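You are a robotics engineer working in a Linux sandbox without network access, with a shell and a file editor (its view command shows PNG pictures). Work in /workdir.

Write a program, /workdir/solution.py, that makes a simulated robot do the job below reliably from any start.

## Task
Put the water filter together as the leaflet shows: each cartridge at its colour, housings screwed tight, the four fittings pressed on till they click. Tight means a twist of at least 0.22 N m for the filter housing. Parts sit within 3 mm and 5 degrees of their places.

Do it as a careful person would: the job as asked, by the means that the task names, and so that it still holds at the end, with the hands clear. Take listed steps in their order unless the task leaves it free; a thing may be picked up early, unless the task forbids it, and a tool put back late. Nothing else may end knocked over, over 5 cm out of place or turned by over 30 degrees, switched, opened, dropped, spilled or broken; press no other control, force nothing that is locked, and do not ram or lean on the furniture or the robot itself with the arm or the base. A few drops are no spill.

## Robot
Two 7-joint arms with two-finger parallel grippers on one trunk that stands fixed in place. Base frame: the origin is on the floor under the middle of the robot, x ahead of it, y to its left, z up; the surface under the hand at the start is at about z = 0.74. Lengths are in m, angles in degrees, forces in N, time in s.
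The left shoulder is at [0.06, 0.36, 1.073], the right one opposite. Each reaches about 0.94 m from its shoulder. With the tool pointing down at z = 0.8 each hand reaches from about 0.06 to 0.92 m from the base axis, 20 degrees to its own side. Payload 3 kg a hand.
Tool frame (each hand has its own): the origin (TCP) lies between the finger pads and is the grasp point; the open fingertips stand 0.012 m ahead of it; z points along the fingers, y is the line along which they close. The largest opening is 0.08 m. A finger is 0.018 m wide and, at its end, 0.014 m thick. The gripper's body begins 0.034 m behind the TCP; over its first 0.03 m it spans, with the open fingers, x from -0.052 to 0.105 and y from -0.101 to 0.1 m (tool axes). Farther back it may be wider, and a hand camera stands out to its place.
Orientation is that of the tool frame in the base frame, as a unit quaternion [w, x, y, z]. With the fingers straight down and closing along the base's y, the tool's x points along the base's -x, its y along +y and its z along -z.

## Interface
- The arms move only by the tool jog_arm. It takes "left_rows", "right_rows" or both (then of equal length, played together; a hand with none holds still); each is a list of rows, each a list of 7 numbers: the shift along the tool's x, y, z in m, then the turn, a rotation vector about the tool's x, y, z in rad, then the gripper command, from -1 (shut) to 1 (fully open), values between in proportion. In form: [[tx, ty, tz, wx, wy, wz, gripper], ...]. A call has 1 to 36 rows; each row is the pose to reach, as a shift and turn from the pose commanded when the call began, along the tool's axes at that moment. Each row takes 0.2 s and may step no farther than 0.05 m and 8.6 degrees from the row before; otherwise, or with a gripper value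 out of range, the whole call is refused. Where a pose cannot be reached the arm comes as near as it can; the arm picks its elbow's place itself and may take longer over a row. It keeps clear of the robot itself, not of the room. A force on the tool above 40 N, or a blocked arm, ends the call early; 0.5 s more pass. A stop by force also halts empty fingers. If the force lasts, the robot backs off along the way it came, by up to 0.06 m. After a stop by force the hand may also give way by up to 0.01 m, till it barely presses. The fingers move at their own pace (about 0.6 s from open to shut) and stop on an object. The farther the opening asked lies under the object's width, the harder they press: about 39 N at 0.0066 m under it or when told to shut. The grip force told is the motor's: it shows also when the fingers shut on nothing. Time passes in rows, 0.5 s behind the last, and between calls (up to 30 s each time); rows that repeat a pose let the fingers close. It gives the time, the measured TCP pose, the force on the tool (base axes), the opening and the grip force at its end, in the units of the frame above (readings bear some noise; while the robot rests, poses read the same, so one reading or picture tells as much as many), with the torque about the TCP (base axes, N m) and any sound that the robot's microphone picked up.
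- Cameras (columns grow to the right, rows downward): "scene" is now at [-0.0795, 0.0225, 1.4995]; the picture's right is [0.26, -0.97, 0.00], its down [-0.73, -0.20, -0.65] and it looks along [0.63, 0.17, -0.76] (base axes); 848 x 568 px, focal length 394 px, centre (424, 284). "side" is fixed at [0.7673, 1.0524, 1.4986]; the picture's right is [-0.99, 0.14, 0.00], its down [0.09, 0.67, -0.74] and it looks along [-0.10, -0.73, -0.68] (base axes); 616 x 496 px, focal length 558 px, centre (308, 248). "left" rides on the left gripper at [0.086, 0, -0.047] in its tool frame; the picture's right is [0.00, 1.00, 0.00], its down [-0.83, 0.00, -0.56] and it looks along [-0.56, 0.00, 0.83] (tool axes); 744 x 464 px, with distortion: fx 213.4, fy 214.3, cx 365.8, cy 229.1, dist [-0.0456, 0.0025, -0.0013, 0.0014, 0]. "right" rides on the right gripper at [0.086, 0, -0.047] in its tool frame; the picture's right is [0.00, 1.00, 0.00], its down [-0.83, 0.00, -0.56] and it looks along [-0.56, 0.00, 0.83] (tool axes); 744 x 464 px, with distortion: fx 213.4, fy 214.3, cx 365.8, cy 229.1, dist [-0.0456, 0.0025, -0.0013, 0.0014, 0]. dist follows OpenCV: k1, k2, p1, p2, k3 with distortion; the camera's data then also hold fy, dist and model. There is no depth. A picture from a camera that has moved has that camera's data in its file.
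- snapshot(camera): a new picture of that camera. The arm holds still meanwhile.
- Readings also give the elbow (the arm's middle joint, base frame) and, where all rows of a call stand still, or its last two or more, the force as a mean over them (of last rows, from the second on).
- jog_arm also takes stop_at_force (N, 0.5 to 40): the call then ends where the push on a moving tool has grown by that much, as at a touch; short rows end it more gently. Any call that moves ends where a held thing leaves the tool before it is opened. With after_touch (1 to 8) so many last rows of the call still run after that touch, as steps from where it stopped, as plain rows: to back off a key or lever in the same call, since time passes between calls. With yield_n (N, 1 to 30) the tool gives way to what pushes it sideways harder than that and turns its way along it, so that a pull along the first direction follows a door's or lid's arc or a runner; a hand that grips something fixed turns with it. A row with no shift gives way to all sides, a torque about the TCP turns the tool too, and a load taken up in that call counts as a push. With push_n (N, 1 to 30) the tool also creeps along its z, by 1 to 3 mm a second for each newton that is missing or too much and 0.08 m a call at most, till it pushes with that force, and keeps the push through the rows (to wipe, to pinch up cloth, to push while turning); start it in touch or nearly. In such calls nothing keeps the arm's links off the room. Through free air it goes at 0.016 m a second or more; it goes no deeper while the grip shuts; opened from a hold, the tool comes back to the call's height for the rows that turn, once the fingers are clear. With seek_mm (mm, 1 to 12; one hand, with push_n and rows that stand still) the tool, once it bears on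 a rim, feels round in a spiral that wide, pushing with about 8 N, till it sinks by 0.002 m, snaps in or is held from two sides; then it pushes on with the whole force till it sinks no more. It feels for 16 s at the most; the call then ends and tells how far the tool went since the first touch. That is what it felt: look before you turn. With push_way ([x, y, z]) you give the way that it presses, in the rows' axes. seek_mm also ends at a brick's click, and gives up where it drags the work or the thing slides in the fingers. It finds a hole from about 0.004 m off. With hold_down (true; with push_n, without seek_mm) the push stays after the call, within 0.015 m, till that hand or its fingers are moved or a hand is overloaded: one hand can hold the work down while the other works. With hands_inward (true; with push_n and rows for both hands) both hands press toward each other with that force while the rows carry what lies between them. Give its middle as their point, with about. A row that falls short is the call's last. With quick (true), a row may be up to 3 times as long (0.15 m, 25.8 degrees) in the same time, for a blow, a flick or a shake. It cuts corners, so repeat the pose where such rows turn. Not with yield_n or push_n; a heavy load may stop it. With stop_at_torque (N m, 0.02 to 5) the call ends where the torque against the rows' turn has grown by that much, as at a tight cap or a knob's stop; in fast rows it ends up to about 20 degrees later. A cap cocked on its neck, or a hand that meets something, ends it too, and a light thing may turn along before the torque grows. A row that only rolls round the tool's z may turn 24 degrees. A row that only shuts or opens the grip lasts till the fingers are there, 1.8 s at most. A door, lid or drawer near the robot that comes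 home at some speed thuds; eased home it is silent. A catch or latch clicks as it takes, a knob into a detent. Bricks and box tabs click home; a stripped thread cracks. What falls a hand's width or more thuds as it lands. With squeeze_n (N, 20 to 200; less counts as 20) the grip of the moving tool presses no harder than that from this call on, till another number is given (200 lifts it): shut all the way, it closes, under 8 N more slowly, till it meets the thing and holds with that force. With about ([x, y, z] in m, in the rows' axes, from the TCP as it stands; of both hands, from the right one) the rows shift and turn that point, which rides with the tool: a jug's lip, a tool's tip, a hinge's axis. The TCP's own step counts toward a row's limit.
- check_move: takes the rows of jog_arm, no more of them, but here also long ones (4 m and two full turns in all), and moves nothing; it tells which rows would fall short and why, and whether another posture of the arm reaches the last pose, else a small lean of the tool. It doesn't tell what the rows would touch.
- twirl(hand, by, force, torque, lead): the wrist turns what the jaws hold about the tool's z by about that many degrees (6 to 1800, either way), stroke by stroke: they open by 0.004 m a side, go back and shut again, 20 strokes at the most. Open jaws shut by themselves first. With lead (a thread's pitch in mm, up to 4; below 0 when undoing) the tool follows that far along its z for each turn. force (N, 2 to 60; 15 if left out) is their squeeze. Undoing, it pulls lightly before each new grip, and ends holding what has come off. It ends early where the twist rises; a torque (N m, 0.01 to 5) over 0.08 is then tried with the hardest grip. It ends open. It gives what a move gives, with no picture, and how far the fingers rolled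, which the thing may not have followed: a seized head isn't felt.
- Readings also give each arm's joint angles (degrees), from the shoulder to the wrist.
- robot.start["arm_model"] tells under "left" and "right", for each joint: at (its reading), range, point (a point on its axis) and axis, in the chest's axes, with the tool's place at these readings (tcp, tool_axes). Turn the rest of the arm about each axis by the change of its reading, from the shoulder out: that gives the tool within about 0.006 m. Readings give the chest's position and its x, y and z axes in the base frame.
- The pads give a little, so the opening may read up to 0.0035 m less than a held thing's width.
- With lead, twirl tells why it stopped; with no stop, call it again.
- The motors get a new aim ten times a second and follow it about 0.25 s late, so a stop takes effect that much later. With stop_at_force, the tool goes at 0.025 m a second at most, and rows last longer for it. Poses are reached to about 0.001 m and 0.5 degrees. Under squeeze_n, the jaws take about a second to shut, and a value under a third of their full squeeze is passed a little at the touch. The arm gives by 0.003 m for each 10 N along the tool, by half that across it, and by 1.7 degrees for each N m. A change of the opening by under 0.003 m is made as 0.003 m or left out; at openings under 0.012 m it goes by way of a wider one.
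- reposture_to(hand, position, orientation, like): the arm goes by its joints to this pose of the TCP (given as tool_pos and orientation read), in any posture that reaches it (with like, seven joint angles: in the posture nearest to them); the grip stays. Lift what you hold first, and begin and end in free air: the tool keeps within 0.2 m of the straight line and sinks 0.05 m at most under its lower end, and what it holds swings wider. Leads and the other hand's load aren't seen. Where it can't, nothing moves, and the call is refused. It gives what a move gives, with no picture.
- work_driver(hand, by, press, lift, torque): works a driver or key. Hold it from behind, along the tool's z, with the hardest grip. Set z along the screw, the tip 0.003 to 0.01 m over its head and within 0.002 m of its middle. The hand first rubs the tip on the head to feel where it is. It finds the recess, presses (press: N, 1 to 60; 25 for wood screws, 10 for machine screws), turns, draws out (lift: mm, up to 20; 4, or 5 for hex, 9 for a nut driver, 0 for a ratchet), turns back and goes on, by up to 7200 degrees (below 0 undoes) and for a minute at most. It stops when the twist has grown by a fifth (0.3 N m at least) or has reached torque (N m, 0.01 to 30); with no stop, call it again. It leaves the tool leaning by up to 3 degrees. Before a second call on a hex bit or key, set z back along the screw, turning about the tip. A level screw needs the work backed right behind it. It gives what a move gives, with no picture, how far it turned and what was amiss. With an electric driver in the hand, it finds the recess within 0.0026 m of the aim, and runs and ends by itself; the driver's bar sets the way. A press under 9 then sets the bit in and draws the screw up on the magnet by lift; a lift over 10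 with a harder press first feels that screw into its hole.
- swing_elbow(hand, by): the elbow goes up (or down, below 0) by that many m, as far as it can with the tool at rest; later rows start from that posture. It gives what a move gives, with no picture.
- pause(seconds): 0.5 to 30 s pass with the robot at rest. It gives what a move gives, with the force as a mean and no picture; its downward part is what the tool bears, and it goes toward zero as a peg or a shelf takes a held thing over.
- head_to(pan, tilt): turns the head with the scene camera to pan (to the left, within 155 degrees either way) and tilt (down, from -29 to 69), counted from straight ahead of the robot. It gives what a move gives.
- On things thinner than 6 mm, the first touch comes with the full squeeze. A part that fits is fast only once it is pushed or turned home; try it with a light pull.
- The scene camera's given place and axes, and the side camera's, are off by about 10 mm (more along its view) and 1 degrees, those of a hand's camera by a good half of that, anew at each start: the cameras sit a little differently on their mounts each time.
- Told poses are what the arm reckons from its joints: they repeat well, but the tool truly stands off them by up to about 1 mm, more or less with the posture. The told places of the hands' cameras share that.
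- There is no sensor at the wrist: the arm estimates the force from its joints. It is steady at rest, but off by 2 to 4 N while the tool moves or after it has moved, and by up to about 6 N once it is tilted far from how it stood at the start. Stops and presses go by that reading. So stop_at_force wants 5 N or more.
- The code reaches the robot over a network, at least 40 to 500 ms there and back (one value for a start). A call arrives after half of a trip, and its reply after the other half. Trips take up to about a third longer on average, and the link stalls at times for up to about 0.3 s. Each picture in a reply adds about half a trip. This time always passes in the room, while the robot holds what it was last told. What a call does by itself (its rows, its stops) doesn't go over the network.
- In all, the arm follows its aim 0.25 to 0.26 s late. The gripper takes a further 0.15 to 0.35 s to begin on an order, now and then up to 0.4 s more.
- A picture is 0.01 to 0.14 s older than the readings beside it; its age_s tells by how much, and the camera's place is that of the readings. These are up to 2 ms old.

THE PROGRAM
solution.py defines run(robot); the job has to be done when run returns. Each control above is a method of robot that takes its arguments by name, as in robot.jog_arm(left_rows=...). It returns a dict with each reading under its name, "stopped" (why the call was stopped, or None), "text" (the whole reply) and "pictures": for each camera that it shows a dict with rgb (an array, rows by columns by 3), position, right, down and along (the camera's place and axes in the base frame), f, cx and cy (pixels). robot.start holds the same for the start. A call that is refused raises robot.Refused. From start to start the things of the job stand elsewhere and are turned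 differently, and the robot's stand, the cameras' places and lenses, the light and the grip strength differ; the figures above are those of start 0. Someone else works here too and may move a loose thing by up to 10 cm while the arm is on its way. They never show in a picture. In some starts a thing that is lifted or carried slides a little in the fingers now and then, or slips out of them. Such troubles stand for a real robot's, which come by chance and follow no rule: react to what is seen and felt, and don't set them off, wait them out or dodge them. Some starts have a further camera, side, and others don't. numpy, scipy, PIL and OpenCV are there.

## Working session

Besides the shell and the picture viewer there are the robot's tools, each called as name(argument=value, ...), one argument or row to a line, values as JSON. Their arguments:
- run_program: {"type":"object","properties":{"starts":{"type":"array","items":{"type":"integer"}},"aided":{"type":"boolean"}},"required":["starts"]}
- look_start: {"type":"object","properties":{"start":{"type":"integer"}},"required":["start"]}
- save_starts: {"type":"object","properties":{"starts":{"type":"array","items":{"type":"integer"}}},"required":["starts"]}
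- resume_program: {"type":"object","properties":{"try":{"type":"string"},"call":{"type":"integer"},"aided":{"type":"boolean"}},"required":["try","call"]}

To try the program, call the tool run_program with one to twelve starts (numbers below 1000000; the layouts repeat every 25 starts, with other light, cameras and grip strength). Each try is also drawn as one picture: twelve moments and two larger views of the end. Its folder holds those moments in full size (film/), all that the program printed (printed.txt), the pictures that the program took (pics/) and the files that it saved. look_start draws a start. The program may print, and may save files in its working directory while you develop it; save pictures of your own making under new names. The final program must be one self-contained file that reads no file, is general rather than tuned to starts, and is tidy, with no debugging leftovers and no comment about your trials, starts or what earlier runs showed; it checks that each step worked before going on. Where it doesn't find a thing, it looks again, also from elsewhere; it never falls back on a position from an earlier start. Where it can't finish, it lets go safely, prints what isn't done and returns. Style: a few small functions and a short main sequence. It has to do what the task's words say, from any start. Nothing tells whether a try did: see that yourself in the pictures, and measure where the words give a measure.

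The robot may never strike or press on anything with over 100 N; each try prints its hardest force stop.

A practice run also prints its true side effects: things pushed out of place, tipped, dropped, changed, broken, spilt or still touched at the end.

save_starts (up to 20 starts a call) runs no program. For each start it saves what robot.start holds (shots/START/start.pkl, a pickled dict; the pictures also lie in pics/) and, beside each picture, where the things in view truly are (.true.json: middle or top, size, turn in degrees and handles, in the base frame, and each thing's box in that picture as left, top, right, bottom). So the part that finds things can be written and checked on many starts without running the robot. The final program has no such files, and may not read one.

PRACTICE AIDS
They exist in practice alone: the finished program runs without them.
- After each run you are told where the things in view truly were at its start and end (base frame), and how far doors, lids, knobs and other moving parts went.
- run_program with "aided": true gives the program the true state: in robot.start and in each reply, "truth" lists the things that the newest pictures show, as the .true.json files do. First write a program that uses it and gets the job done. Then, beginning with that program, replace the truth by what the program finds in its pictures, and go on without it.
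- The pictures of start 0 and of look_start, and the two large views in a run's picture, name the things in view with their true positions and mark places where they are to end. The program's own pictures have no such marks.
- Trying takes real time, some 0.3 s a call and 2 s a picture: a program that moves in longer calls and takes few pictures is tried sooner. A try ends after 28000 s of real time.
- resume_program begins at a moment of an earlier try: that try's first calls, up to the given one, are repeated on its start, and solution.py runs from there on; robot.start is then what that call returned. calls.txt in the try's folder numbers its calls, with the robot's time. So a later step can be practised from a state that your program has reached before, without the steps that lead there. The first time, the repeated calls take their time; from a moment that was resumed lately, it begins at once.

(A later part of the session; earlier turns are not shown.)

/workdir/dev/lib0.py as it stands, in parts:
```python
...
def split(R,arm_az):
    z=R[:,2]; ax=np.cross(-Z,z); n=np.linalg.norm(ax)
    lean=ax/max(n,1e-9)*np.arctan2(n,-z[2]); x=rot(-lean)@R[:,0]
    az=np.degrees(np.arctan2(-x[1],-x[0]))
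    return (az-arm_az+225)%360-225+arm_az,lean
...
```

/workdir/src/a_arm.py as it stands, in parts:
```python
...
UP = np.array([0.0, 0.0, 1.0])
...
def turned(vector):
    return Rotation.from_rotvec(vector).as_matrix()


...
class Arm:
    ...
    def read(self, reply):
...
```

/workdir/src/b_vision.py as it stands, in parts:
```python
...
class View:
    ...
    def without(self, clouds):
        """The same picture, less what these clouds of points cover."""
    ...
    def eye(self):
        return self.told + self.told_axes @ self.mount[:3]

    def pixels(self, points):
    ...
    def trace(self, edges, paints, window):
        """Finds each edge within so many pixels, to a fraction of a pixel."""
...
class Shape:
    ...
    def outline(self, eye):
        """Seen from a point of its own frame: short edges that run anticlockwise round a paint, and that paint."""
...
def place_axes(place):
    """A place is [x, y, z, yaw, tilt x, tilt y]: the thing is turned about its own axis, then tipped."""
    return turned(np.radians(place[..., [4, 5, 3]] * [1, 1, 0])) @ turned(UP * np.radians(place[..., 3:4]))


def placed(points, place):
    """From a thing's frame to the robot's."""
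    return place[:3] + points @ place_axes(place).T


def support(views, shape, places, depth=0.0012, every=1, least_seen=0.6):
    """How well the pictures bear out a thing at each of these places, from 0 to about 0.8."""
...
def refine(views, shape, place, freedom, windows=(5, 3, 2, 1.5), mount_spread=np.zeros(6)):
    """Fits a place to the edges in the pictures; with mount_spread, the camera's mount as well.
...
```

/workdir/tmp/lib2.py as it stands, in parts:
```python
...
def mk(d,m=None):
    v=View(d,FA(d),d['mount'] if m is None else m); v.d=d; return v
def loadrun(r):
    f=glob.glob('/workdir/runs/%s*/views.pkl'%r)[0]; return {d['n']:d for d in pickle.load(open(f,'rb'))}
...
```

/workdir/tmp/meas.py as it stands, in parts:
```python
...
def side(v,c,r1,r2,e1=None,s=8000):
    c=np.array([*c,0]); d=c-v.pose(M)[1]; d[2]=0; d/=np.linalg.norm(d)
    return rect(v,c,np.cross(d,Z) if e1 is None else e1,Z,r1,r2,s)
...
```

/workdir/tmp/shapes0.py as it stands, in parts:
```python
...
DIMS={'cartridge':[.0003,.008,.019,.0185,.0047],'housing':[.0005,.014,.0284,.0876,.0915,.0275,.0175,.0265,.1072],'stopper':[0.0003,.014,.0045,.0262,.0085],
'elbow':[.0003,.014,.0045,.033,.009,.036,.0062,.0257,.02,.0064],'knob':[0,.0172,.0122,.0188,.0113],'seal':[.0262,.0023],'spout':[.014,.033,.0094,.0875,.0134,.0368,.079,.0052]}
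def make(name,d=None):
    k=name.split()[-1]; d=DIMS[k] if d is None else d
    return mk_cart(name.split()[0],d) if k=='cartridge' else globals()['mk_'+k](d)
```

View /workdir/tmp/a.png

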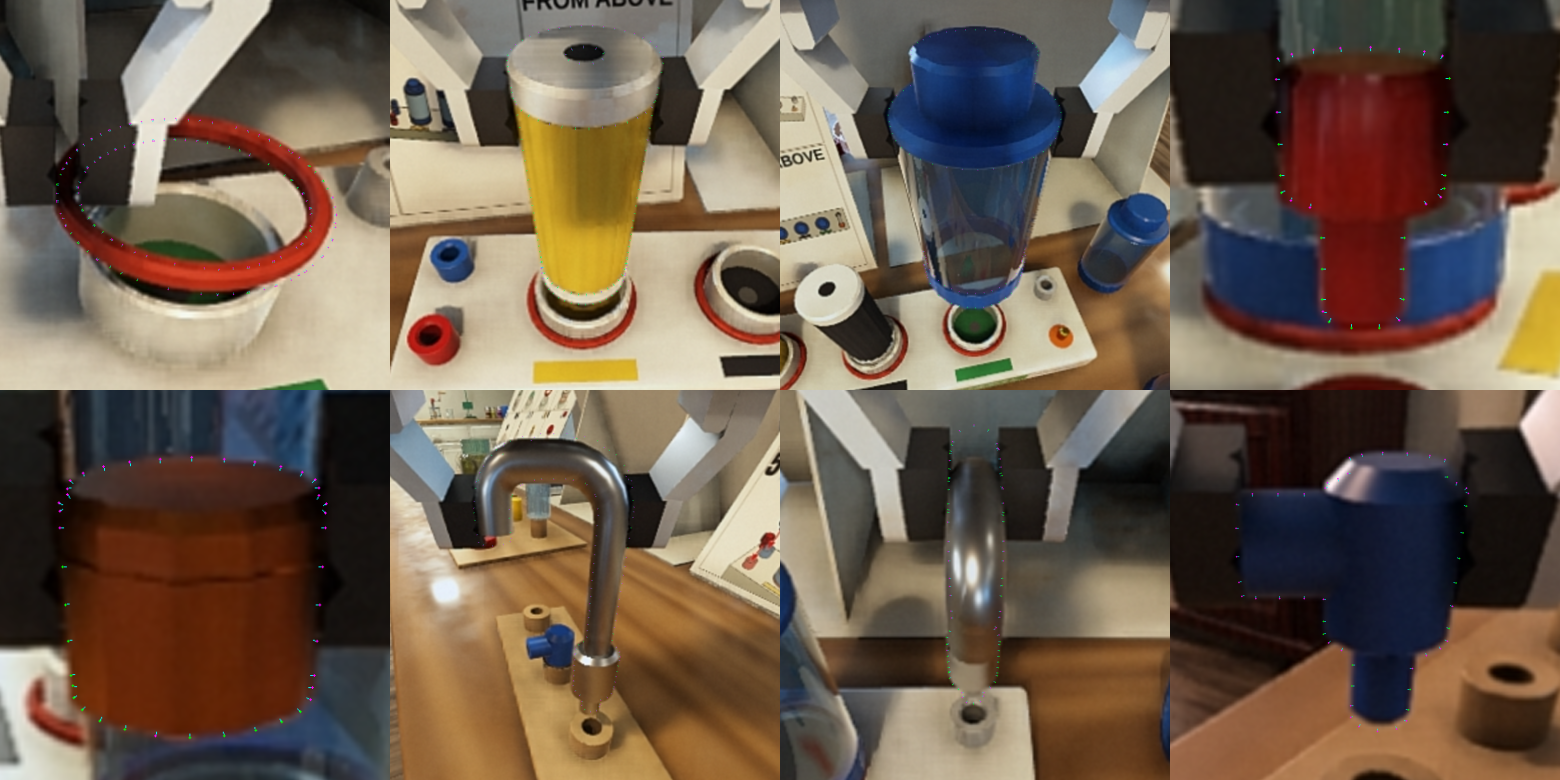

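```bash
cd /workdir; cat > tmp/samples.py <<'E'
exec(open('/workdir/tmp/lib2.py').read())
NAMES = {'seal': 'housing seal', 'housing': 'filter housing', 'yellow cartridge': 'sediment', 'black cartridge': 'carbon', 'green cartridge': 'mineral'}
CEN={'elbow': [.0055, 0, .018], 'spout': [.017, 0, .053], 'seal': [0, 0, 0], 'housing': [0, 0, .054], 'stopper': [0, 0, .0132], 'knob': [0, 0, .0095]}
S=[]
for r in ['024_start3','025_start0','025_start4','025_start14','025_start21']:
    for n,d in loadrun(r).items():
        if not d['part']: continue
        p=d['load'] if d['load'] is not None else d['place']
        T=[t for t in d['truth'] if NAMES.get(d['part'],d['part']) in t['name']]
        if not T: continue
        c=placed(np.array(CEN.get(d['part'],[0,0,.045])),p); t=min(T,key=lambda t:np.linalg.norm(t['centre']-c))
        if np.linalg.norm(t['centre']-c)>.0045 or np.linalg.norm(d['tool'][0]-c)>.2: continue
        S.append(dict(d,run=r,p=p,held=d['load'] is not None,t=t,c=c))
pickle.dump(S,open('/workdir/tmp/samples.pkl','wb'))
import collections; print(collections.Counter((s['part'].split()[-1],s['held']) for s in S))
E
python tmp/samples.py
cat > tmp/dims.py <<'E'
exec(open('/workdir/tmp/lib2.py').read())
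S=pickle.load(open('/workdir/tmp/samples.pkl','rb'))
for k in sys.argv[1:]:
    ss=[s for s in S if s['part'].split()[-1]==k]; ss=ss[::max(1,len(ss)//20)]
    vs=[mk(s) for s in ss]; vs=[v if v.d['held'] and k!='seal' else v.without(v.fingers) for v in vs]
    d=np.array(DIMS[k]); ps=[s['p'].copy() for s in ss]
    def cost(d):
        sh={n:make(n,d) for n in set(s['part'] for s in ss)}; a=b=0
        for v,p in zip(vs,ps):
            e,pt=sh[v.d['part']].outline((v.eye-p[:3])@place_axes(p)); e=placed(e,p); f,i=v.trace(e,pt,2); m=((v.pixels(e).mean(1)-f)*i).sum(1)[i.any(1)]
            a+=np.log1p((m/.5)**2).sum(); b+=len(m)
        return a/b
    for it in range(4):
        t=3*(k in('spout','elbow')); y=3*(k in('spout','elbow'))
        ps=[refine([v],make(v.d['part'],d),v.d['p'],[.0002+.001*(k in('spout','seal'))]*2+[.0001*v.d['held'],y,t/3,t/3],(3,2,1.5)) for v in vs]
        for j in range(len(d)):
            st=np.array([-6,-4,-2,0,2,4,6])*1e-4/(1+it//2); cs=[cost(d+np.eye(len(d))[j]*s) for s in st]; q=np.polyfit(st*1e4,cs,2)
            if q[0]>0 and np.ptp(cs)>.004: d[j]+=np.clip(-q[1]/2/q[0]*1e-4,st[0],st[-1])
    print(k,round(cost(np.array(DIMS[k])),3),round(cost(d),3),np.round(d,4).tolist(),flush=True)
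E
(python tmp/dims.py stopper knob elbow spout & python tmp/dims.py cartridge housing seal; wait)
```

```text
Counter({('cartridge', False): 32, ('seal', False): 30, ('housing', False): 30, ('cartridge', True): 29, ('seal', True): 28, ('housing', True): 27, ('knob', True): 25, ('elbow', True): 24, ('elbow', False): 14, ('stopper', False): 10, ('stopper', True): 10, ('knob', False): 10, ('spout', False): 9, ('spout', True): 9})
stopper 0.905 0.769 [0.001, 0.014, 0.0047, 0.0266, 0.0086]
cartridge 0.614 0.564 [0.0009, 0.008, 0.019, 0.0185, 0.004]
knob 0.78 0.718 [0.0003, 0.0177, 0.0123, 0.0188, 0.011]
housing 0.852 0.596 [0.0015, 0.0132, 0.0285, 0.0882, 0.0906, 0.0274, 0.0169, 0.0271, 0.1071]
elbow 0.776 0.611 [0.0003, 0.0141, 0.0047, 0.0332, 0.009, 0.036, 0.0061, 0.0262, 0.0194, 0.0064]
seal 0.671 0.655 [0.0262, 0.0023]
spout 0.84 0.739 [0.0145, 0.0338, 0.0095, 0.0876, 0.0132, 0.0372, 0.0783, 0.0053]
```

```bash
cd /workdir; cat >> tmp/shapes0.py <<'E'
DIMS={'cartridge':[.0008,.008,.019,.0185,.0042],'housing':[.0013,.0132,.0285,.0882,.0906,.0274,.0169,.0271,.1071],'stopper':[0.0008,.014,.0047,.0264,.0086],
'elbow':[.0005,.014,.0047,.0332,.009,.036,.0061,.026,.0195,.0064],'knob':[0.0003,.0177,.0123,.0188,.011],'seal':[.0262,.0023],'spout':[.0143,.0338,.0095,.0876,.0132,.0372,.0783,.0053]}
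E
cat > tmp/hand.py <<'E'
exec(open('/workdir/tmp/lib2.py').read())
S=pickle.load(open('/workdir/tmp/samples.pkl','rb'))
rng=np.random.default_rng(0)
def slid(place,tcp,axes,slides):
    slides=np.atleast_2d(slides); turn=slides[:,3:]*axes[:,1]
    origin=np.einsum('nij,nj->ni',turned(np.radians(turn)),place[:3]-tcp+slides[:,:3]@axes.T)
    return np.c_[tcp+origin,np.full(len(slides),place[3]),place[4:]+turn[:,:2]]
def fit(v,sh,p,tcp,axes,wide):
    if wide:
        G=np.array(list(itertools.product(np.arange(-.012,.0121,.003),[0],np.arange(-.009,.0301,.003),range(-30,31,5))))
        P=slid(p,tcp,axes,G); sc=support([v],sh,P,.0025,2); starts=P[np.argsort(-sc)[:4]]
    else: starts=[p]
    out=[]
    for q in starts:
        fr=slid(q,tcp,axes,np.diag([.004,.0007,.004,5]))-q
        out.append(refine([v],sh,q,fr,(6,4,2,1.5,1.5)))
    sc=support([v],sh,np.array(out)); return out[sc.argmax()],sc.max()
for k in sys.argv[1:]:
    R=[]
    for s in [s for s in S if s['held'] and s['part'].split()[-1]==k]:
        v=mk(s); sh=make(s['part']); tcp,axes=s['tool']; p=s['p']
        if k=='seal': v=v.without(v.fingers)
        row=[support([v],sh,p)[0]]
        for wide in (0,1):
            g=slid(p,tcp,axes,[rng.uniform(-.005,.005),0,-rng.uniform(0,.012),rng.uniform(-15,15)])[0] if wide else p
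            q,sc=fit(v,sh,g,tcp,axes,wide); side=axes[:,1]; ahead=np.cross(side,UP); e=q-p
            row+=[sc,e[:3]@ahead*1e3,e[:3]@side*1e3,e[2]*1e3,e[4:]@side[:2]]
        R.append(row)
        if os.environ.get('V'): print(s['run'],s['n'],np.round(row,2),s['t']['tilt'])
    R=np.array(R); print(k,len(R),'min sup',R[:,[0,1,6]].min(0).round(2),'\n mean',R.mean(0).round(2),'\n std ',R.std(0).round(2),'\n max ',np.abs(R).max(0).round(2),flush=True)
E
(python tmp/hand.py stopper knob elbow spout > tmp/o1 & python tmp/hand.py cartridge housing seal; wait; cat tmp/o1)
```

```text
cartridge 29 min sup [0.45 0.49 0.5 ] 
 mean [ 0.58  0.62 -0.23  0.11 -0.01 -0.16  0.62  1.45  0.12  0.31 -1.1 ] 
 std  [0.07 0.05 0.61 0.24 1.09 0.58 0.06 6.46 0.25 2.2  4.54] 
 max  [ 0.69  0.73  2.18  0.61  2.83  1.18  0.73 26.69  0.6  10.2  17.48]
housing 27 min sup [0.29 0.32 0.33] 
 mean [ 0.39  0.4  -0.11  0.15  0.61 -0.32  0.41 -0.09  0.15  0.58 -0.31] 
 std  [0.04 0.04 0.59 0.22 0.6  0.27 0.04 0.6  0.22 0.63 0.28] 
 max  [0.48 0.5  1.49 0.66 1.74 0.95 0.5  1.55 0.63 1.77 0.88]
seal 28 min sup [0.22 0.85 0.85] 
 mean [ 0.62  0.9   0.38  1.08  0.18 -0.26  0.91  0.4   1.06  0.16 -0.27] 
 std  [0.16 0.03 0.56 0.33 0.9  0.35 0.03 0.57 0.32 0.9  0.35] 
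 max  [0.83 0.95 2.38 1.67 3.42 0.91 0.95 2.39 1.61 3.33 0.98]
stopper 10 min sup [0.17 0.29 0.63] 
 mean [ 0.49  0.55  0.73  0.08 -1.08 -1.53  0.73  9.21 -0.15 -4.87 -3.92] 
 std  [0.14 0.11 0.83 0.28 0.49 1.02 0.08 2.7  0.45 1.38 9.51] 
 max  [ 0.62  0.67  2.21  0.78  1.99  3.02  0.83 13.66  0.93  7.22 22.23]
knob 25 min sup [0.28 0.34 0.36] 
 mean [ 0.39  0.5   1.75  0.19 -1.6   0.88  0.64  4.77  0.11 -4.76  8.05] 
 std  [ 0.08  0.12  1.2   0.3   1.41  1.89  0.11  3.18  0.4   1.79 10.73] 
 max  [ 0.56  0.7   4.94  0.93  4.35  5.74  0.81 14.96  0.83  8.53 34.51]
elbow 24 min sup [0.19 0.29 0.32] 
 mean [ 0.4   0.47  1.72  0.11 -0.21 -1.78  0.51  6.03  0.12 -0.67 -9.62] 
 std  [0.14 0.09 2.83 0.4  1.44 2.38 0.09 3.85 0.45 1.79 9.85] 
 max  [ 0.58  0.63  6.17  0.82  3.83  5.2   0.67 14.03  1.    4.49 34.68]
spout 9 min sup [0.23 0.22 0.27] 
 mean [ 0.28  0.3   0.18  0.22 -0.3  -0.6   0.34  8.21  0.14  2.42 -6.96] 
 std  [ 0.04  0.04  1.61  0.17  1.46  2.06  0.03 12.48  0.25  5.32  9.11] 
 max  [ 0.33  0.38  3.15  0.55  2.7   3.32  0.38 32.98  0.56 15.05 22.3 ]
```

```bash
cd /workdir; ls; ls src src_v1 dev tmp; wc -l src/*.py; cat mk.sh; cat src/a_arm.py
```

```text
dev
lg.sh
mk.sh
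pics
runs
shots
solution.py
src
src_v1
start0
tmp
dev:
d1.py
e1.py
e10.py
e11.py
e12.py
e13.py
e14.py
e15.py
e16.py
e2.py
e3.py
e4.py
e5.py
e6.py
e7.py
e8.py
e9.py
kin.py
lib0.py
log.py
vis0.py
x1.py
x_ring.py

src:
a_arm.py
b2_parts.py
b_vision.py
c_plan.py
d_find.py
e_steps.py

src_v1:
a_arm.py
b2_parts.py
b_vision.py
c_plan.py
d_find.py
e_steps.py

tmp:
a.png
all.py
b.png
ba.py
ba3.npy
cal.pkl
cal2.pkl
col.py
col2.py
dims.py
geo.py
hand.py
lib.py
lib2.py
m0.png
m1.png
m2.png
meas.py
mont.py
o1
pick.py
plan2.py
plan3.py
plan4.py
plan_test.py
r2.py
r3.py
reach.py
ring.py
samples.pkl
samples.py
sealchk.py
shapes0.py
show.py
state.py
t1.py
t10.py
t11.py
t2.py
t3.py
t4.py
t5.py
t6.py
t7.py
t8.py
t9.py
tr.py
truths.py
truths.txt
  124 src/a_arm.py
  111 src/b2_parts.py
  234 src/b_vision.py
  115 src/c_plan.py
  180 src/d_find.py
  209 src/e_steps.py
  973 total
#!/bin/bash
cd /workdir; cat src/a_arm.py src/b_vision.py src/b2_parts.py src/c_plan.py src/d_find.py src/e_steps.py "$@" > solution.py; python -c "import ast;ast.parse(open('solution.py').read())"; wc -l solution.py
"""Assembles the water filter with the left arm and its hand camera.

A pose is [x, y, z, azimuth, pitch]: the camera faces along the azimuth and the
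fingers lean that way by the pitch, so the jaws always close level.
"""
import copy
import itertools
from dataclasses import dataclass

import cv2
import numpy as np
from scipy.linalg import block_diag
from scipy.ndimage import gaussian_filter1d
from scipy.spatial.transform import Rotation

UP = np.array([0.0, 0.0, 1.0])


class Trouble(Exception):
    """A step did not work."""


# ---------------------------------------------------------------- the arm

def unit(vector):
    return vector / (np.linalg.norm(vector, axis=-1, keepdims=True) + 1e-12)


def turned(vector):
    return Rotation.from_rotvec(vector).as_matrix()


def heading(degrees):
    angle = np.radians(degrees)
    return np.stack([np.cos(angle), np.sin(angle), 0 * angle], -1)


def bearing(vector):
    return np.degrees(np.arctan2(vector[..., 1], vector[..., 0]))


def wrapped(degrees, middle=0):
    return (degrees - middle + 180) % 360 - 180 + middle


def tool_axes(pose):
    ahead, side, pitch = heading(pose[..., 3]), heading(pose[..., 3] + 90), np.radians(pose[..., 4:])
    along = ahead * np.sin(pitch) - UP * np.cos(pitch)
    return np.stack([np.cross(side, along), side, along], -1)


def lifted(pose, height):
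    return pose + np.array([0, 0, height, 0, 0])


class Arm:
    """One arm. Rows count from the commanded pose, so that is tracked as `aim`."""

    def __init__(self, robot, side):
        self.robot, self.side, self.heard = robot, side, ""
        self.shoulder = np.array([0.06, 0.36 if side == "left" else -0.36, 1.073])
        self.read(robot.start)
        self.aim, self.aim_axes, self.jaws = self.position, self.axes, 1.0

    def read(self, reply):
        w, x, y, z = reply[self.side + "_orientation"]
        self.axes = Rotation.from_quat([x, y, z, w]).as_matrix()
        self.position = np.array(reply[self.side + "_tool_pos"])
        self.force = np.array(reply[self.side + "_ft_force"])
        self.twist = reply[self.side + "_ft_torque"][2]
        self.width = reply[self.side + "_gripper_width"]
        self.stopped = reply.get("stopped")
        self.heard += "".join(line for line in reply.get("text", "").splitlines() if line.startswith("heard"))

    def unwound(self, pose):
        """The same pose, with the azimuth counted in the wrist's range."""
        middle = bearing(pose[:3] - self.shoulder) - 45
        return np.array([*pose[:3], wrapped(pose[3], middle), pose[4]])

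    @property
    def pose(self):
        azimuth = bearing(self.aim_axes[:, 1]) - 90
        along = self.aim_axes[:, 2]
        pitch = np.degrees(np.arctan2(along @ heading(azimuth), -along[2]))
        return self.unwound(np.array([*self.aim, azimuth, pitch]))

    def row(self, pose):
        turn = Rotation.from_matrix(self.aim_axes.T @ tool_axes(pose)).as_rotvec()
        return [*map(float, (pose[:3] - self.aim) @ self.aim_axes), *map(float, turn), self.jaws]

    def play(self, poses, **options):
        """One call. The aim then follows the reading, by half where they nearly agree."""
        rows = {self.side + "_rows": [self.row(pose) for pose in poses]}
        self.read(self.robot.jog_arm(**rows, **options))
        goal, axes = poses[-1][:3], tool_axes(poses[-1])
        miss, tilt = self.position - goal, Rotation.from_matrix(self.axes @ axes.T).as_rotvec()
        share = 1.0 if self.stopped or np.linalg.norm(miss) > 0.0012 else 0.5
        if self.stopped and "stop_at_force" in options and np.linalg.norm(miss[:2]) < 0.004:
            miss, tilt = miss * UP, 0 * tilt  # a descent that ends at a touch stays aimed along its line
        self.aim, self.aim_axes = goal + share * miss, turned(share * tilt) @ axes

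    def move(self, goal, speed=0.18, spin=38, **options):
        """Goes straight to a pose; False if it was stopped on the way."""
        start, goal = self.pose, self.unwound(goal)
        seconds = max(np.linalg.norm((goal - start)[:3]) / speed, np.abs(goal - start)[3:].sum() / spin)
        poses = list(np.linspace(start, goal, int(seconds / 0.2) + 2)[1:]) + [goal]
        while poses:
            count = 20 if len(poses) > 22 else 22
            self.play(poses[:count], **options)
            poses = [] if self.stopped else poses[count:]
        return not self.stopped

    def grip(self, width, **options):
        self.jaws = float(np.clip(width / 0.04 - 1, -1, 1))
        self.play([self.pose], **options)
        return self.width

    def reaches(self, *poses):
        """Whether the arm can follow the way through these poses."""
        way = [self.pose] + [self.unwound(pose) for pose in poses]
        rows = [self.row(pose) for a, b in zip(way, way[1:])
                for pose in np.linspace(a, b, int(abs(b[3] - a[3]) / 60) + 2)[1:]]
        return "every row is in reach" in self.robot.check_move(**{self.side + "_rows": rows})["text"]
```

```bash
cd /workdir; cat src/b_vision.py; cat src/b2_parts.py
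```

```text
# ---------------------------------------------------------------- seeing

# Hues as log(R/G), log(G/B) after white balance.
HUES = {"yellow": (0.15, 1.13), "green": (-0.8, 0.57), "orange": (0.68, 1.1), "red": (1.4, 0.08),
        "rubber": (1.05, 0.3), "blue": (-0.68, -0.68)}
PAINTS = list(HUES) + ["black", "white", "steel"]
STEEL = PAINTS.index("steel")


def paint_maps(rgb):
    """How likely each pixel is to have each paint."""
    def hues(image):
        return -np.diff(np.log(image + 0.04), axis=-1)

    sample = rgb[::4, ::4].reshape(-1, 3)
    sample = sample[np.linalg.norm(hues(sample / 255) - 0.05, axis=-1) < 0.2]
    white = np.median(sample[sample[:, 1] >= np.percentile(sample[:, 1], 75)], 0)
    hue, light = hues(rgb / white), (rgb / white).max(-1)
    maps = {"steel": np.exp(-(hue ** 2).sum(-1) / 0.2)}
    for name, centre in HUES.items():
        centre = np.float32(centre)
        deeper = np.maximum(hue @ centre / (centre @ centre), 1)
        maps[name] = np.exp(-((hue / deeper[..., None] - centre) ** 2).sum(-1) / 0.2)
    maps["black"] = np.clip((0.5 - light) / 0.25, 0, 1) * maps["steel"]
    maps["white"] = np.clip((light - 0.25) / 0.35, 0, 1) * maps["steel"] ** 2
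    return np.stack([maps[name] for name in PAINTS]).astype(np.float32)


def streak_map(rgb):
    """The way that the brightness changes at each pixel, as a complex number of twice its angle."""
    down, right = np.gradient(np.log(rgb + 10), axis=(0, 1))
    slope = right + 1j * down
    return (slope ** 2).sum(-1) / ((np.abs(slope) ** 2).sum(-1) + 0.006)


class View:
    """A picture of the hand camera. `mount` is how far the camera stands off its told place."""

    def __init__(self, picture, arm, mount):
        self.rgb, self.mount = picture["rgb"].astype(np.float32), mount
        self.told = np.array(picture["position"])
        self.told_axes = Rotation.from_matrix(np.c_[picture["right"], picture["down"], picture["along"]]).as_matrix()
        self.focal, self.centre = np.array([picture["f"], picture["fy"]]), np.array([picture["cx"], picture["cy"]])
        self.lens = picture["dist"]
        smooth = cv2.GaussianBlur(self.rgb, (0, 0), 0.7)
        self.paints, self.streaks = paint_maps(smooth), streak_map(smooth)
        self.free = np.pad(np.ones(np.array(smooth.shape[:2]) - 4, np.float32), 2)
        self.fingers = np.split(arm.position + finger_points(arm.width) @ arm.axes.T, 2)
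        self.free = self.without([arm.position + BODY[BODY[:, 0] < 0.025] @ arm.axes.T]).free

    def without(self, clouds):
        """The same picture, less what these clouds of points cover."""
        view = copy.copy(self)
        view.free = self.free.copy()
        for points in clouds:
            if ((points - self.eye) @ self.told_axes[:, 2]).min() > 0:
                cv2.fillConvexPoly(view.free, cv2.convexHull(self.pixels(points).astype(np.int32)), 0)
        return view

    @property
    def eye(self):
        return self.told + self.told_axes @ self.mount[:3]

    def pixels(self, points):
        seen = (points - self.eye) @ (self.told_axes @ turned(self.mount[3:]))
        x, y = np.moveaxis(seen[..., :2] / np.maximum(seen[..., 2:], 1e-3), -1, 0)
        k1, k2, p1, p2, k3 = self.lens
        r2 = np.minimum(x * x + y * y, 5)
        gain = 1 + r2 * (k1 + r2 * (k2 + r2 * k3))
        return np.stack([x * gain + 2 * p1 * x * y + p2 * (r2 + 2 * x * x),
                         y * gain + 2 * p2 * x * y + p1 * (r2 + 2 * y * y)], -1) * self.focal + self.centre

    def index(self, pixels):
        return tuple(np.clip(np.rint(pixels[..., k]), 0, self.free.shape[1 - k] - 1).astype(int) for k in (1, 0))

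    def normals(self, edges):
        """The middle of each edge in the picture, and the way to its inside."""
        ends = self.pixels(edges)
        return ends.mean(-2), unit(ends[..., 1, :] - ends[..., 0, :])[..., ::-1] * [1, -1]

    def contrast(self, edges, paints, depth):
        """For each edge, how much more its inside has its paint than its outside; and whether it is in view."""
        middle, inward = self.normals(edges)
        reach = np.maximum(depth * self.focal[0] / np.linalg.norm(edges[..., 0, :] - self.eye, axis=-1), 1.5)
        inside, outside = (self.index(middle + sign * inward * reach[..., None]) for sign in (1, -1))
        contrast = self.paints[(paints, *inside)] - self.paints[(paints, *outside)]
        if (paints == STEEL).any():  # it mirrors its surroundings, so its streaks tell more than its colour
            contrast = 0.4 * contrast + 0.6 * (self.streaks[self.index(middle)] * (inward @ [1, -1j]) ** 2).real
        seen = self.free[inside] * self.free[outside]
        return seen * contrast, seen

    def trace(self, edges, paints, window):
        """Finds each edge within so many pixels, to a fraction of a pixel."""
        middle, inward = self.normals(edges)
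        steps = np.arange(-window - 2, window + 2.1, 0.5)
        line = (middle[:, None] + inward[:, None] * steps[:, None]).astype(np.float32)
        colours = cv2.remap(self.rgb, line[..., 0], line[..., 1], cv2.INTER_CUBIC)
        slope = gaussian_filter1d(np.linalg.norm(colours[:, 5:-3] - colours[:, 3:-5], axis=-1), 1, axis=1)
        paint, free = self.paints[(paints[:, None], *self.index(line))], self.free[self.index(line)]
        gain = (paint[:, 8:] - paint[:, :-8] + 0.3 * (paints[:, None] == STEEL)) * free[:, 8:] * free[:, :-8]
        each = np.arange(len(line))
        best = np.clip((slope * (gain > 0.2)).argmax(1), 1, slope.shape[1] - 2)
        before, peak, after = (slope[each, best + k] for k in (-1, 0, 1))
        shift = steps[best + 4] + 0.25 * (before - after) / np.minimum(before - 2 * peak + after, -1e-6)
        found = (gain[each, best] > 0.2) & (peak > 4) & (peak >= before) & (peak >= after)
        return middle + inward * shift[:, None], inward * found[:, None]


class Shape:
    """Cylinders (paint, one end, other end, radius) and flat marks (paint, line anticlockwise round it)."""

    def __init__(self, cylinders, marks=()):
        paints, starts, ends, radii = zip(*cylinders)
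        self.paints = np.array([PAINTS.index(paint) if paint else -1 for paint in paints])
        self.starts, self.radii, spans = np.array(starts, float), np.array(radii), np.subtract(ends, starts)
        self.ways, self.lengths = unit(spans), np.linalg.norm(spans, axis=1)
        rims, cores = [], []
        for start, span, way, radius in zip(self.starts, spans, self.ways, radii):
            across, count = unit(np.cross(way, [0.3, 1, 0.1])), int(np.clip(radius / 0.0005, 8, 40))
            spokes = turned(np.arange(count)[:, None] * way * 2 * np.pi / count) @ across
            rims += [np.c_[end + radius * spokes, np.cross(way, spokes)] for end in (start, start + span)]
            count = int(np.clip(span @ way / 0.003, 1, 20))
            cores += [[*(start + span * (k + 0.5) / count), *way, radius] for k in range(count)]
        self.rims, self.cores = np.vstack(rims), np.array(cores)
        self.marks = [(edge, PAINTS.index(paint)) for paint, line in marks for edge in zip(line, line[1:])]

    def paint_at(self, eye, points):
        """The paint that the ray from the eye through each point meets first."""
        rays, offsets = (points - eye)[:, None], eye - self.starts
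        climb, level = (rays * self.ways).sum(-1) + 1e-12, (offsets * self.ways).sum(-1)
        rays, offsets = rays - climb[..., None] * self.ways, offsets - level[:, None] * self.ways
        a, b = (rays ** 2).sum(-1) + 1e-12, (rays * offsets).sum(-1)
        root = np.sqrt(np.maximum(b * b - a * ((offsets ** 2).sum(-1) - self.radii ** 2), 0))
        caps = np.array([-level / climb, (self.lengths - level) / climb])
        enter, leave = np.maximum((-b - root) / a, caps.min(0)), np.minimum((root - b) / a, caps.max(0))
        enter[enter >= leave] = np.inf
        return np.where(np.isfinite(enter).any(1), self.paints[enter.argmin(1)], -1)

    def outline(self, eye):
        """Seen from a point of its own frame: short edges that run anticlockwise round a paint, and that paint."""
        core, way, radius = self.cores[:, :3], self.cores[:, 3:6], self.cores[:, 6:]
        side = np.cross(core - eye, way)
        sine = np.minimum(radius / (np.linalg.norm(side, axis=1, keepdims=True) + 1e-9), 1)
        near, wide = core + radius * sine * np.cross(unit(side), way), radius * unit(side) * np.sqrt(1 - sine ** 2)
        points, ways = np.hsplit(np.vstack([self.rims, np.c_[near + wide, way], np.c_[near - wide, way]]), 2)
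        inward = np.cross(ways, unit(points - eye))
        left, right = (self.paint_at(eye, points + sign * 0.0002 * unit(inward)) for sign in (1, -1))
        keep = np.tile((left != right) & (np.linalg.norm(inward, axis=1) > 0.2), 2) & (np.r_[left, right] >= 0)
        edges = points[:, None] + ways[:, None] * [[-0.0005], [0.0005]]
        edges, paints = zip(*zip(np.r_[edges, edges[:, ::-1]][keep], np.r_[left, right][keep]), *self.marks)
        return np.array(edges), np.array(paints)


def place_axes(place):
    """A place is [x, y, z, yaw, tilt x, tilt y]: the thing is turned about its own axis, then tipped."""
    return turned(np.radians(place[..., [4, 5, 3]] * [1, 1, 0])) @ turned(UP * np.radians(place[..., 3:4]))


def placed(points, place):
    """From a thing's frame to the robot's."""
    return place[:3] + points @ place_axes(place).T


def support(views, shape, places, depth=0.0012, every=1, least_seen=0.6):
    """How well the pictures bear out a thing at each of these places, from 0 to about 0.8."""
    places = np.atleast_2d(places)
    axes, sums = place_axes(places), np.zeros((2, len(places)))
    for view in views:
        eyes = np.einsum("ni,nij->nj", view.eye - places[:, :3], axes)
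        sides = np.rint(unit(eyes) * 4) @ [1, 10, 100]
        for side in np.unique(sides):
            same = np.flatnonzero(sides == side)
            edges, paints = shape.outline(eyes[same].mean(0))
            for some in np.array_split(same, len(same) // 2000 + 1):
                moved = places[some, None, None, :3] + edges[::every] @ axes[some, None].swapaxes(-1, -2)
                sums[:, some] += np.mean(view.contrast(moved, paints[::every], depth), -1)
    return sums[0] / np.maximum(sums[1], least_seen)


def refine(views, shape, place, freedom, windows=(5, 3, 2, 1.5), mount_spread=np.zeros(6)):
    """Fits a place to the edges in the pictures; with mount_spread, the camera's mount as well.

    `freedom` is how far off each number of the place may be, or rows of changes that are as likely.
    """
    mount = views[0].mount
    values = np.r_[place, mount]
    steps = block_diag(np.diag(freedom) if np.ndim(freedom) == 1 else freedom, np.diag(mount_spread))
    steps = steps[steps.any(1)]
    offset = np.r_[np.zeros(6), mount] @ np.linalg.pinv(steps)

    def misses(values):
        mount[:] = values[6:]
        return np.concatenate([((view.pixels(placed(own, values[:6])).mean(1) - found) * inward).sum(1)
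                               for view, own, (found, inward) in traced])

    for window in windows:
        traced = []
        for view in views:
            own, paints = shape.outline((view.eye - values[:3]) @ place_axes(values))
            traced.append((view, own, view.trace(placed(own, values[:6]), paints, window)))
        miss, change = misses(values), np.zeros(len(steps))
        slopes = np.array([(misses(values + 0.01 * step) - miss) / 0.01 for step in steps])
        for scale in np.linspace(window, max(0.4, window / 4), 6):
            weighted = slopes / (1 + ((miss + change @ slopes) / scale) ** 2)
            change = -np.linalg.solve(weighted @ slopes.T + np.eye(len(steps)), weighted @ miss + offset)
        values, offset = values + change @ steps, offset + change
        mount[:] = values[6:]
    return values[:6]


def search(views, kind, middle, reach, postures):
    """Tries places [z, yaw, tilt x, tilt y] on a grid round a point; yields the best ones with their scores."""
    steps = np.arange(-reach, reach + 1e-6, kind.grain)
    grid = middle[:2] + np.stack(np.meshgrid(steps, steps), -1).reshape(-1, 2)
    places = []
    for view in views:
        close, found = grid[np.linalg.norm(grid - view.eye[:2], axis=1) < 0.5], []
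        for posture in postures:
            near = np.c_[close, np.zeros(len(close))]
            for paint, point in kind.marks:
                spots = view.index(view.pixels(near + placed(np.array(point), np.r_[0, 0, posture])))
                near = near[view.paints[PAINTS.index(paint)][spots] * view.free[spots] > 0.3]
            found.append(np.c_[near[:, :2], np.tile(posture, (len(near), 1))])
        found = np.vstack(found)
        places.append(found[np.argsort(-support([view], kind.shape, found, kind.grain, 7))[:600]] if len(found) else found)
    places = np.unique(np.vstack(places), axis=0)
    scores = support(views, kind.shape, places, kind.grain, 2, 0.8) if len(places) else []
    while len(places) and scores.max() > 0.08:
        best = places[scores.argmax()]
        yield best, scores.max()
        apart = np.linalg.norm(places[:, :2] - best[:2], axis=1) > 0.016
        places, scores = places[apart], scores[apart]


# ---------------------------------------------------------------- the parts
# The base's frame: origin on its top at the middle collar, x to the inlet end, y to the labels.

COLLARS = {"yellow": 0.088, "black": 0.0, "green": -0.088}
BASE_HEIGHT = 0.034


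def base_outline(eye):
    lines = [("orange", arc(-0.162, 0.0238, 0, 0.0107))]
    for paint, x in COLLARS.items():
        lines += painted(paint, rectangle(x, 0.0378, 0, 0.0239, 0.0049))
    for paint, y in (("red", 0.0237), ("blue", -0.0223)):
        lines += painted(paint, barrel(0.158, y, 0, 0.0127, 0.0101, eye)[:2])
        lines.append((paint, arc(0.158, y, 0.0127, 0.0049)[::-1]))
    lines.append(("black", arc(-0.162, -0.022, 0.0128, 0.005)))
    return lines + painted("white", rectangle(-0.004, 0.0004, -0.0015, 0.184, 0.0477))


def seal_outline(eye):
    return painted("rubber", tube(arc(0, 0, 0, 0.0261), 0.0023, eye))


def cartridge_outline(paint):
    def outline(eye):
        away = bearing(-eye)
        body = barrel(0, 0, 0.008, 0.080, 0.0185, eye)[1:] + [arc(0, 0, 0.082, 0.0192, away + 250, away + 110)]
        caps = [arc(0, 0, 0.0895, 0.0183, away - 90, away + 90), arc(0, 0, 0.0012, 0.0191, away + 110, away + 250)]
        return painted(paint, body) + painted("white", caps) + [("black", arc(0, 0, 0.0899, 0.0047))]
    return outline


def housing_outline(eye):
    away = bearing(-eye)
    return painted("blue", [arc(0, 0, z, radius, away + start, away + end) for z, radius, start, end in (
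        (0.1072, 0.0173, -70, 70), (0.0913, 0.0274, 40, 90), (0.0913, 0.0274, -90, -40), (0.0876, 0.0276, 100, 260),
        (0.014, 0.0284, 255, 105), (0.0006, 0.0284, 105, 255))])


def knob_outline(eye):
    return painted("orange", barrel(0, 0, 0, 0.0186, 0.0115, eye)[:1] + barrel(0, 0, 0, 0.017, 0.0122, eye)[1:])


def stopper_outline(eye):
    return painted("red", barrel(0, 0, 0.0138, 0.0264, 0.0083, eye))


def elbow_outline(eye):
    nose = tube(np.linspace([0.009, 0, 0.0257], [0.02, 0, 0.0257], 6), 0.0064, eye)
    return painted("blue", barrel(0, 0, 0.014, 0.033, 0.0089, eye) + nose)


def spout_outline(eye):
    bend = 0.0134 * heading(np.linspace(180, 90, 5))[:, [0, 2, 1]]
    middle = np.vstack([np.linspace([0, 0, 0.04], [0, 0, 0.083], 10), [0.0134, 0, 0.0875] + bend,
                        [0.0234, 0, 0.0875] + bend[::-1] * [-1, 1, 1]])
    return painted("steel", tube(middle, 0.0052, eye) + [arc(0, 0, 0.033, 0.0094)])


def grips(pitches, *holds):
    """Ways to take a part: azimuth from its x axis, pitch, the TCP in its frame, its width there."""
    return np.array([(turn, pitch, *point, width) for turn, point, width in holds for pitch in pitches], float)


@dataclass(eq=False)
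class Kind:
    name: str
    outline: callable
    marks: list  # (paint, point) that a search starts from
    least: float  # support that counts as seen
    rest: float  # height of its frame over the table as it is laid out
    posts: list  # (x, radius, top) of upright cylinders that cover it
    grips: np.ndarray = None
    play: float = 0.014  # how much wider than the part the jaws open to take it
    entry: float = 0.014  # how far above its seat it begins to engage
    keyed: bool = False  # whether its yaw matters
    grain: float = 0.002


LEANS = range(-50, 56, 5)
BASE = Kind("base", base_outline, [(paint, [x, 0.0378, 0]) for paint, x in COLLARS.items()], 0.17, BASE_HEIGHT,
            [(x, 0.05, 0.016) for x in np.linspace(-0.16, 0.16, 7)], keyed=True, grain=0.003)
SEAL = Kind("seal", seal_outline, [("rubber", [0.0261, 0, 0]), ("rubber", [-0.013, 0.0226, 0])], 0.3, 0.0183,
            [(0, 0.0284, 0.0025)], grips([0], (0, (0, 0.0261, 0.0103), 0.0046)), 0.0085)
CARTRIDGES = {paint: Kind(paint + " cartridge", cartridge_outline(paint),
                          [("black", [0, 0, 0.09]), ("white", [0.012, 0, 0.09]), ("white", [-0.012, 0, 0.09]),
                           (paint, [0, 0, 0.025])], 0.22, 0, [(0, 0.019, 0.09)],
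                          np.vstack([grips(LEANS, (0, (0, 0, 0.08), 0.0376)), grips([50], (0, (-0.005, 0, 0.083), 0.0376))]),
                          0.02, 0.016) for paint in COLLARS}
HOUSING = Kind("housing", housing_outline, [("blue", [x, y, 0.108]) for x in (-0.01, 0.01) for y in (-0.01, 0.01)],
               0.13, 0, [(0, 0.0285, 0.096), (0, 0.018, 0.108)], grips([0], (0, (0, 0, 0.088), 0.0543)), 0.02, 0.087,
               grain=0.0025)
STOPPER = Kind("stopper", stopper_outline, [("red", [0, 0, 0.02])], 0.3, 0.008, [(0, 0.009, 0.027)],
               grips(LEANS, (0, (0, 0, 0.027), 0.0165)))
ELBOW = Kind("elbow", elbow_outline, [("blue", [0, 0, 0.026]), ("blue", [0.015, 0, 0.026])], 0.22, 0.008,
             [(0, 0.009, 0.036), (0.013, 0.007, 0.033)],
             grips(LEANS, *[(turn, (0.0055, 0, 0.031), 0.0281) for turn in (90, -90)],
                   *[(turn, (0.002, 0, 0.031), 0.0175) for turn in (0, 180)]), keyed=True)
KNOB = Kind("knob", knob_outline, [("orange", [0, 0, 0.012])], 0.3, 0.008, [(0, 0.0125, 0.019)],
            grips(range(-30, 31, 5), (0, (0, 0, 0.018), 0.024)))
SPOUT = Kind("spout", spout_outline, [("steel", [0.021, 0, 0.102])], 0.08, 0.008,
             [(x, 0.007, 0.108) for x in (0, 0.013, 0.026, 0.039)],
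             grips(LEANS, *[(turn, (0.014, 0, 0.098), 0.0101) for turn in (0, 180)],
                   *[(turn, (0.0184, 0, 0.088), 0.047) for turn in (90, -90)]), 0.022, keyed=True)

# The leaflet's steps: each part with its seat [x, y, z, yaw] in the base's frame.
LEAFLET = [[(SEAL, [x, 0, 0.002, 0]) for x in COLLARS.values()],
           [(CARTRIDGES[paint], [x, 0, 0, 0]) for paint, x in COLLARS.items()],
           [(HOUSING, [x, 0, 0.004, 0]) for x in COLLARS.values()],
           [(STOPPER, [0.158, 0.0237, 0, 0])], [(ELBOW, [0.158, -0.0223, 0, 90])],
           [(KNOB, [-0.162, 0.0238, 0, 0])], [(SPOUT, [-0.162, -0.022, 0, 90])]]
```

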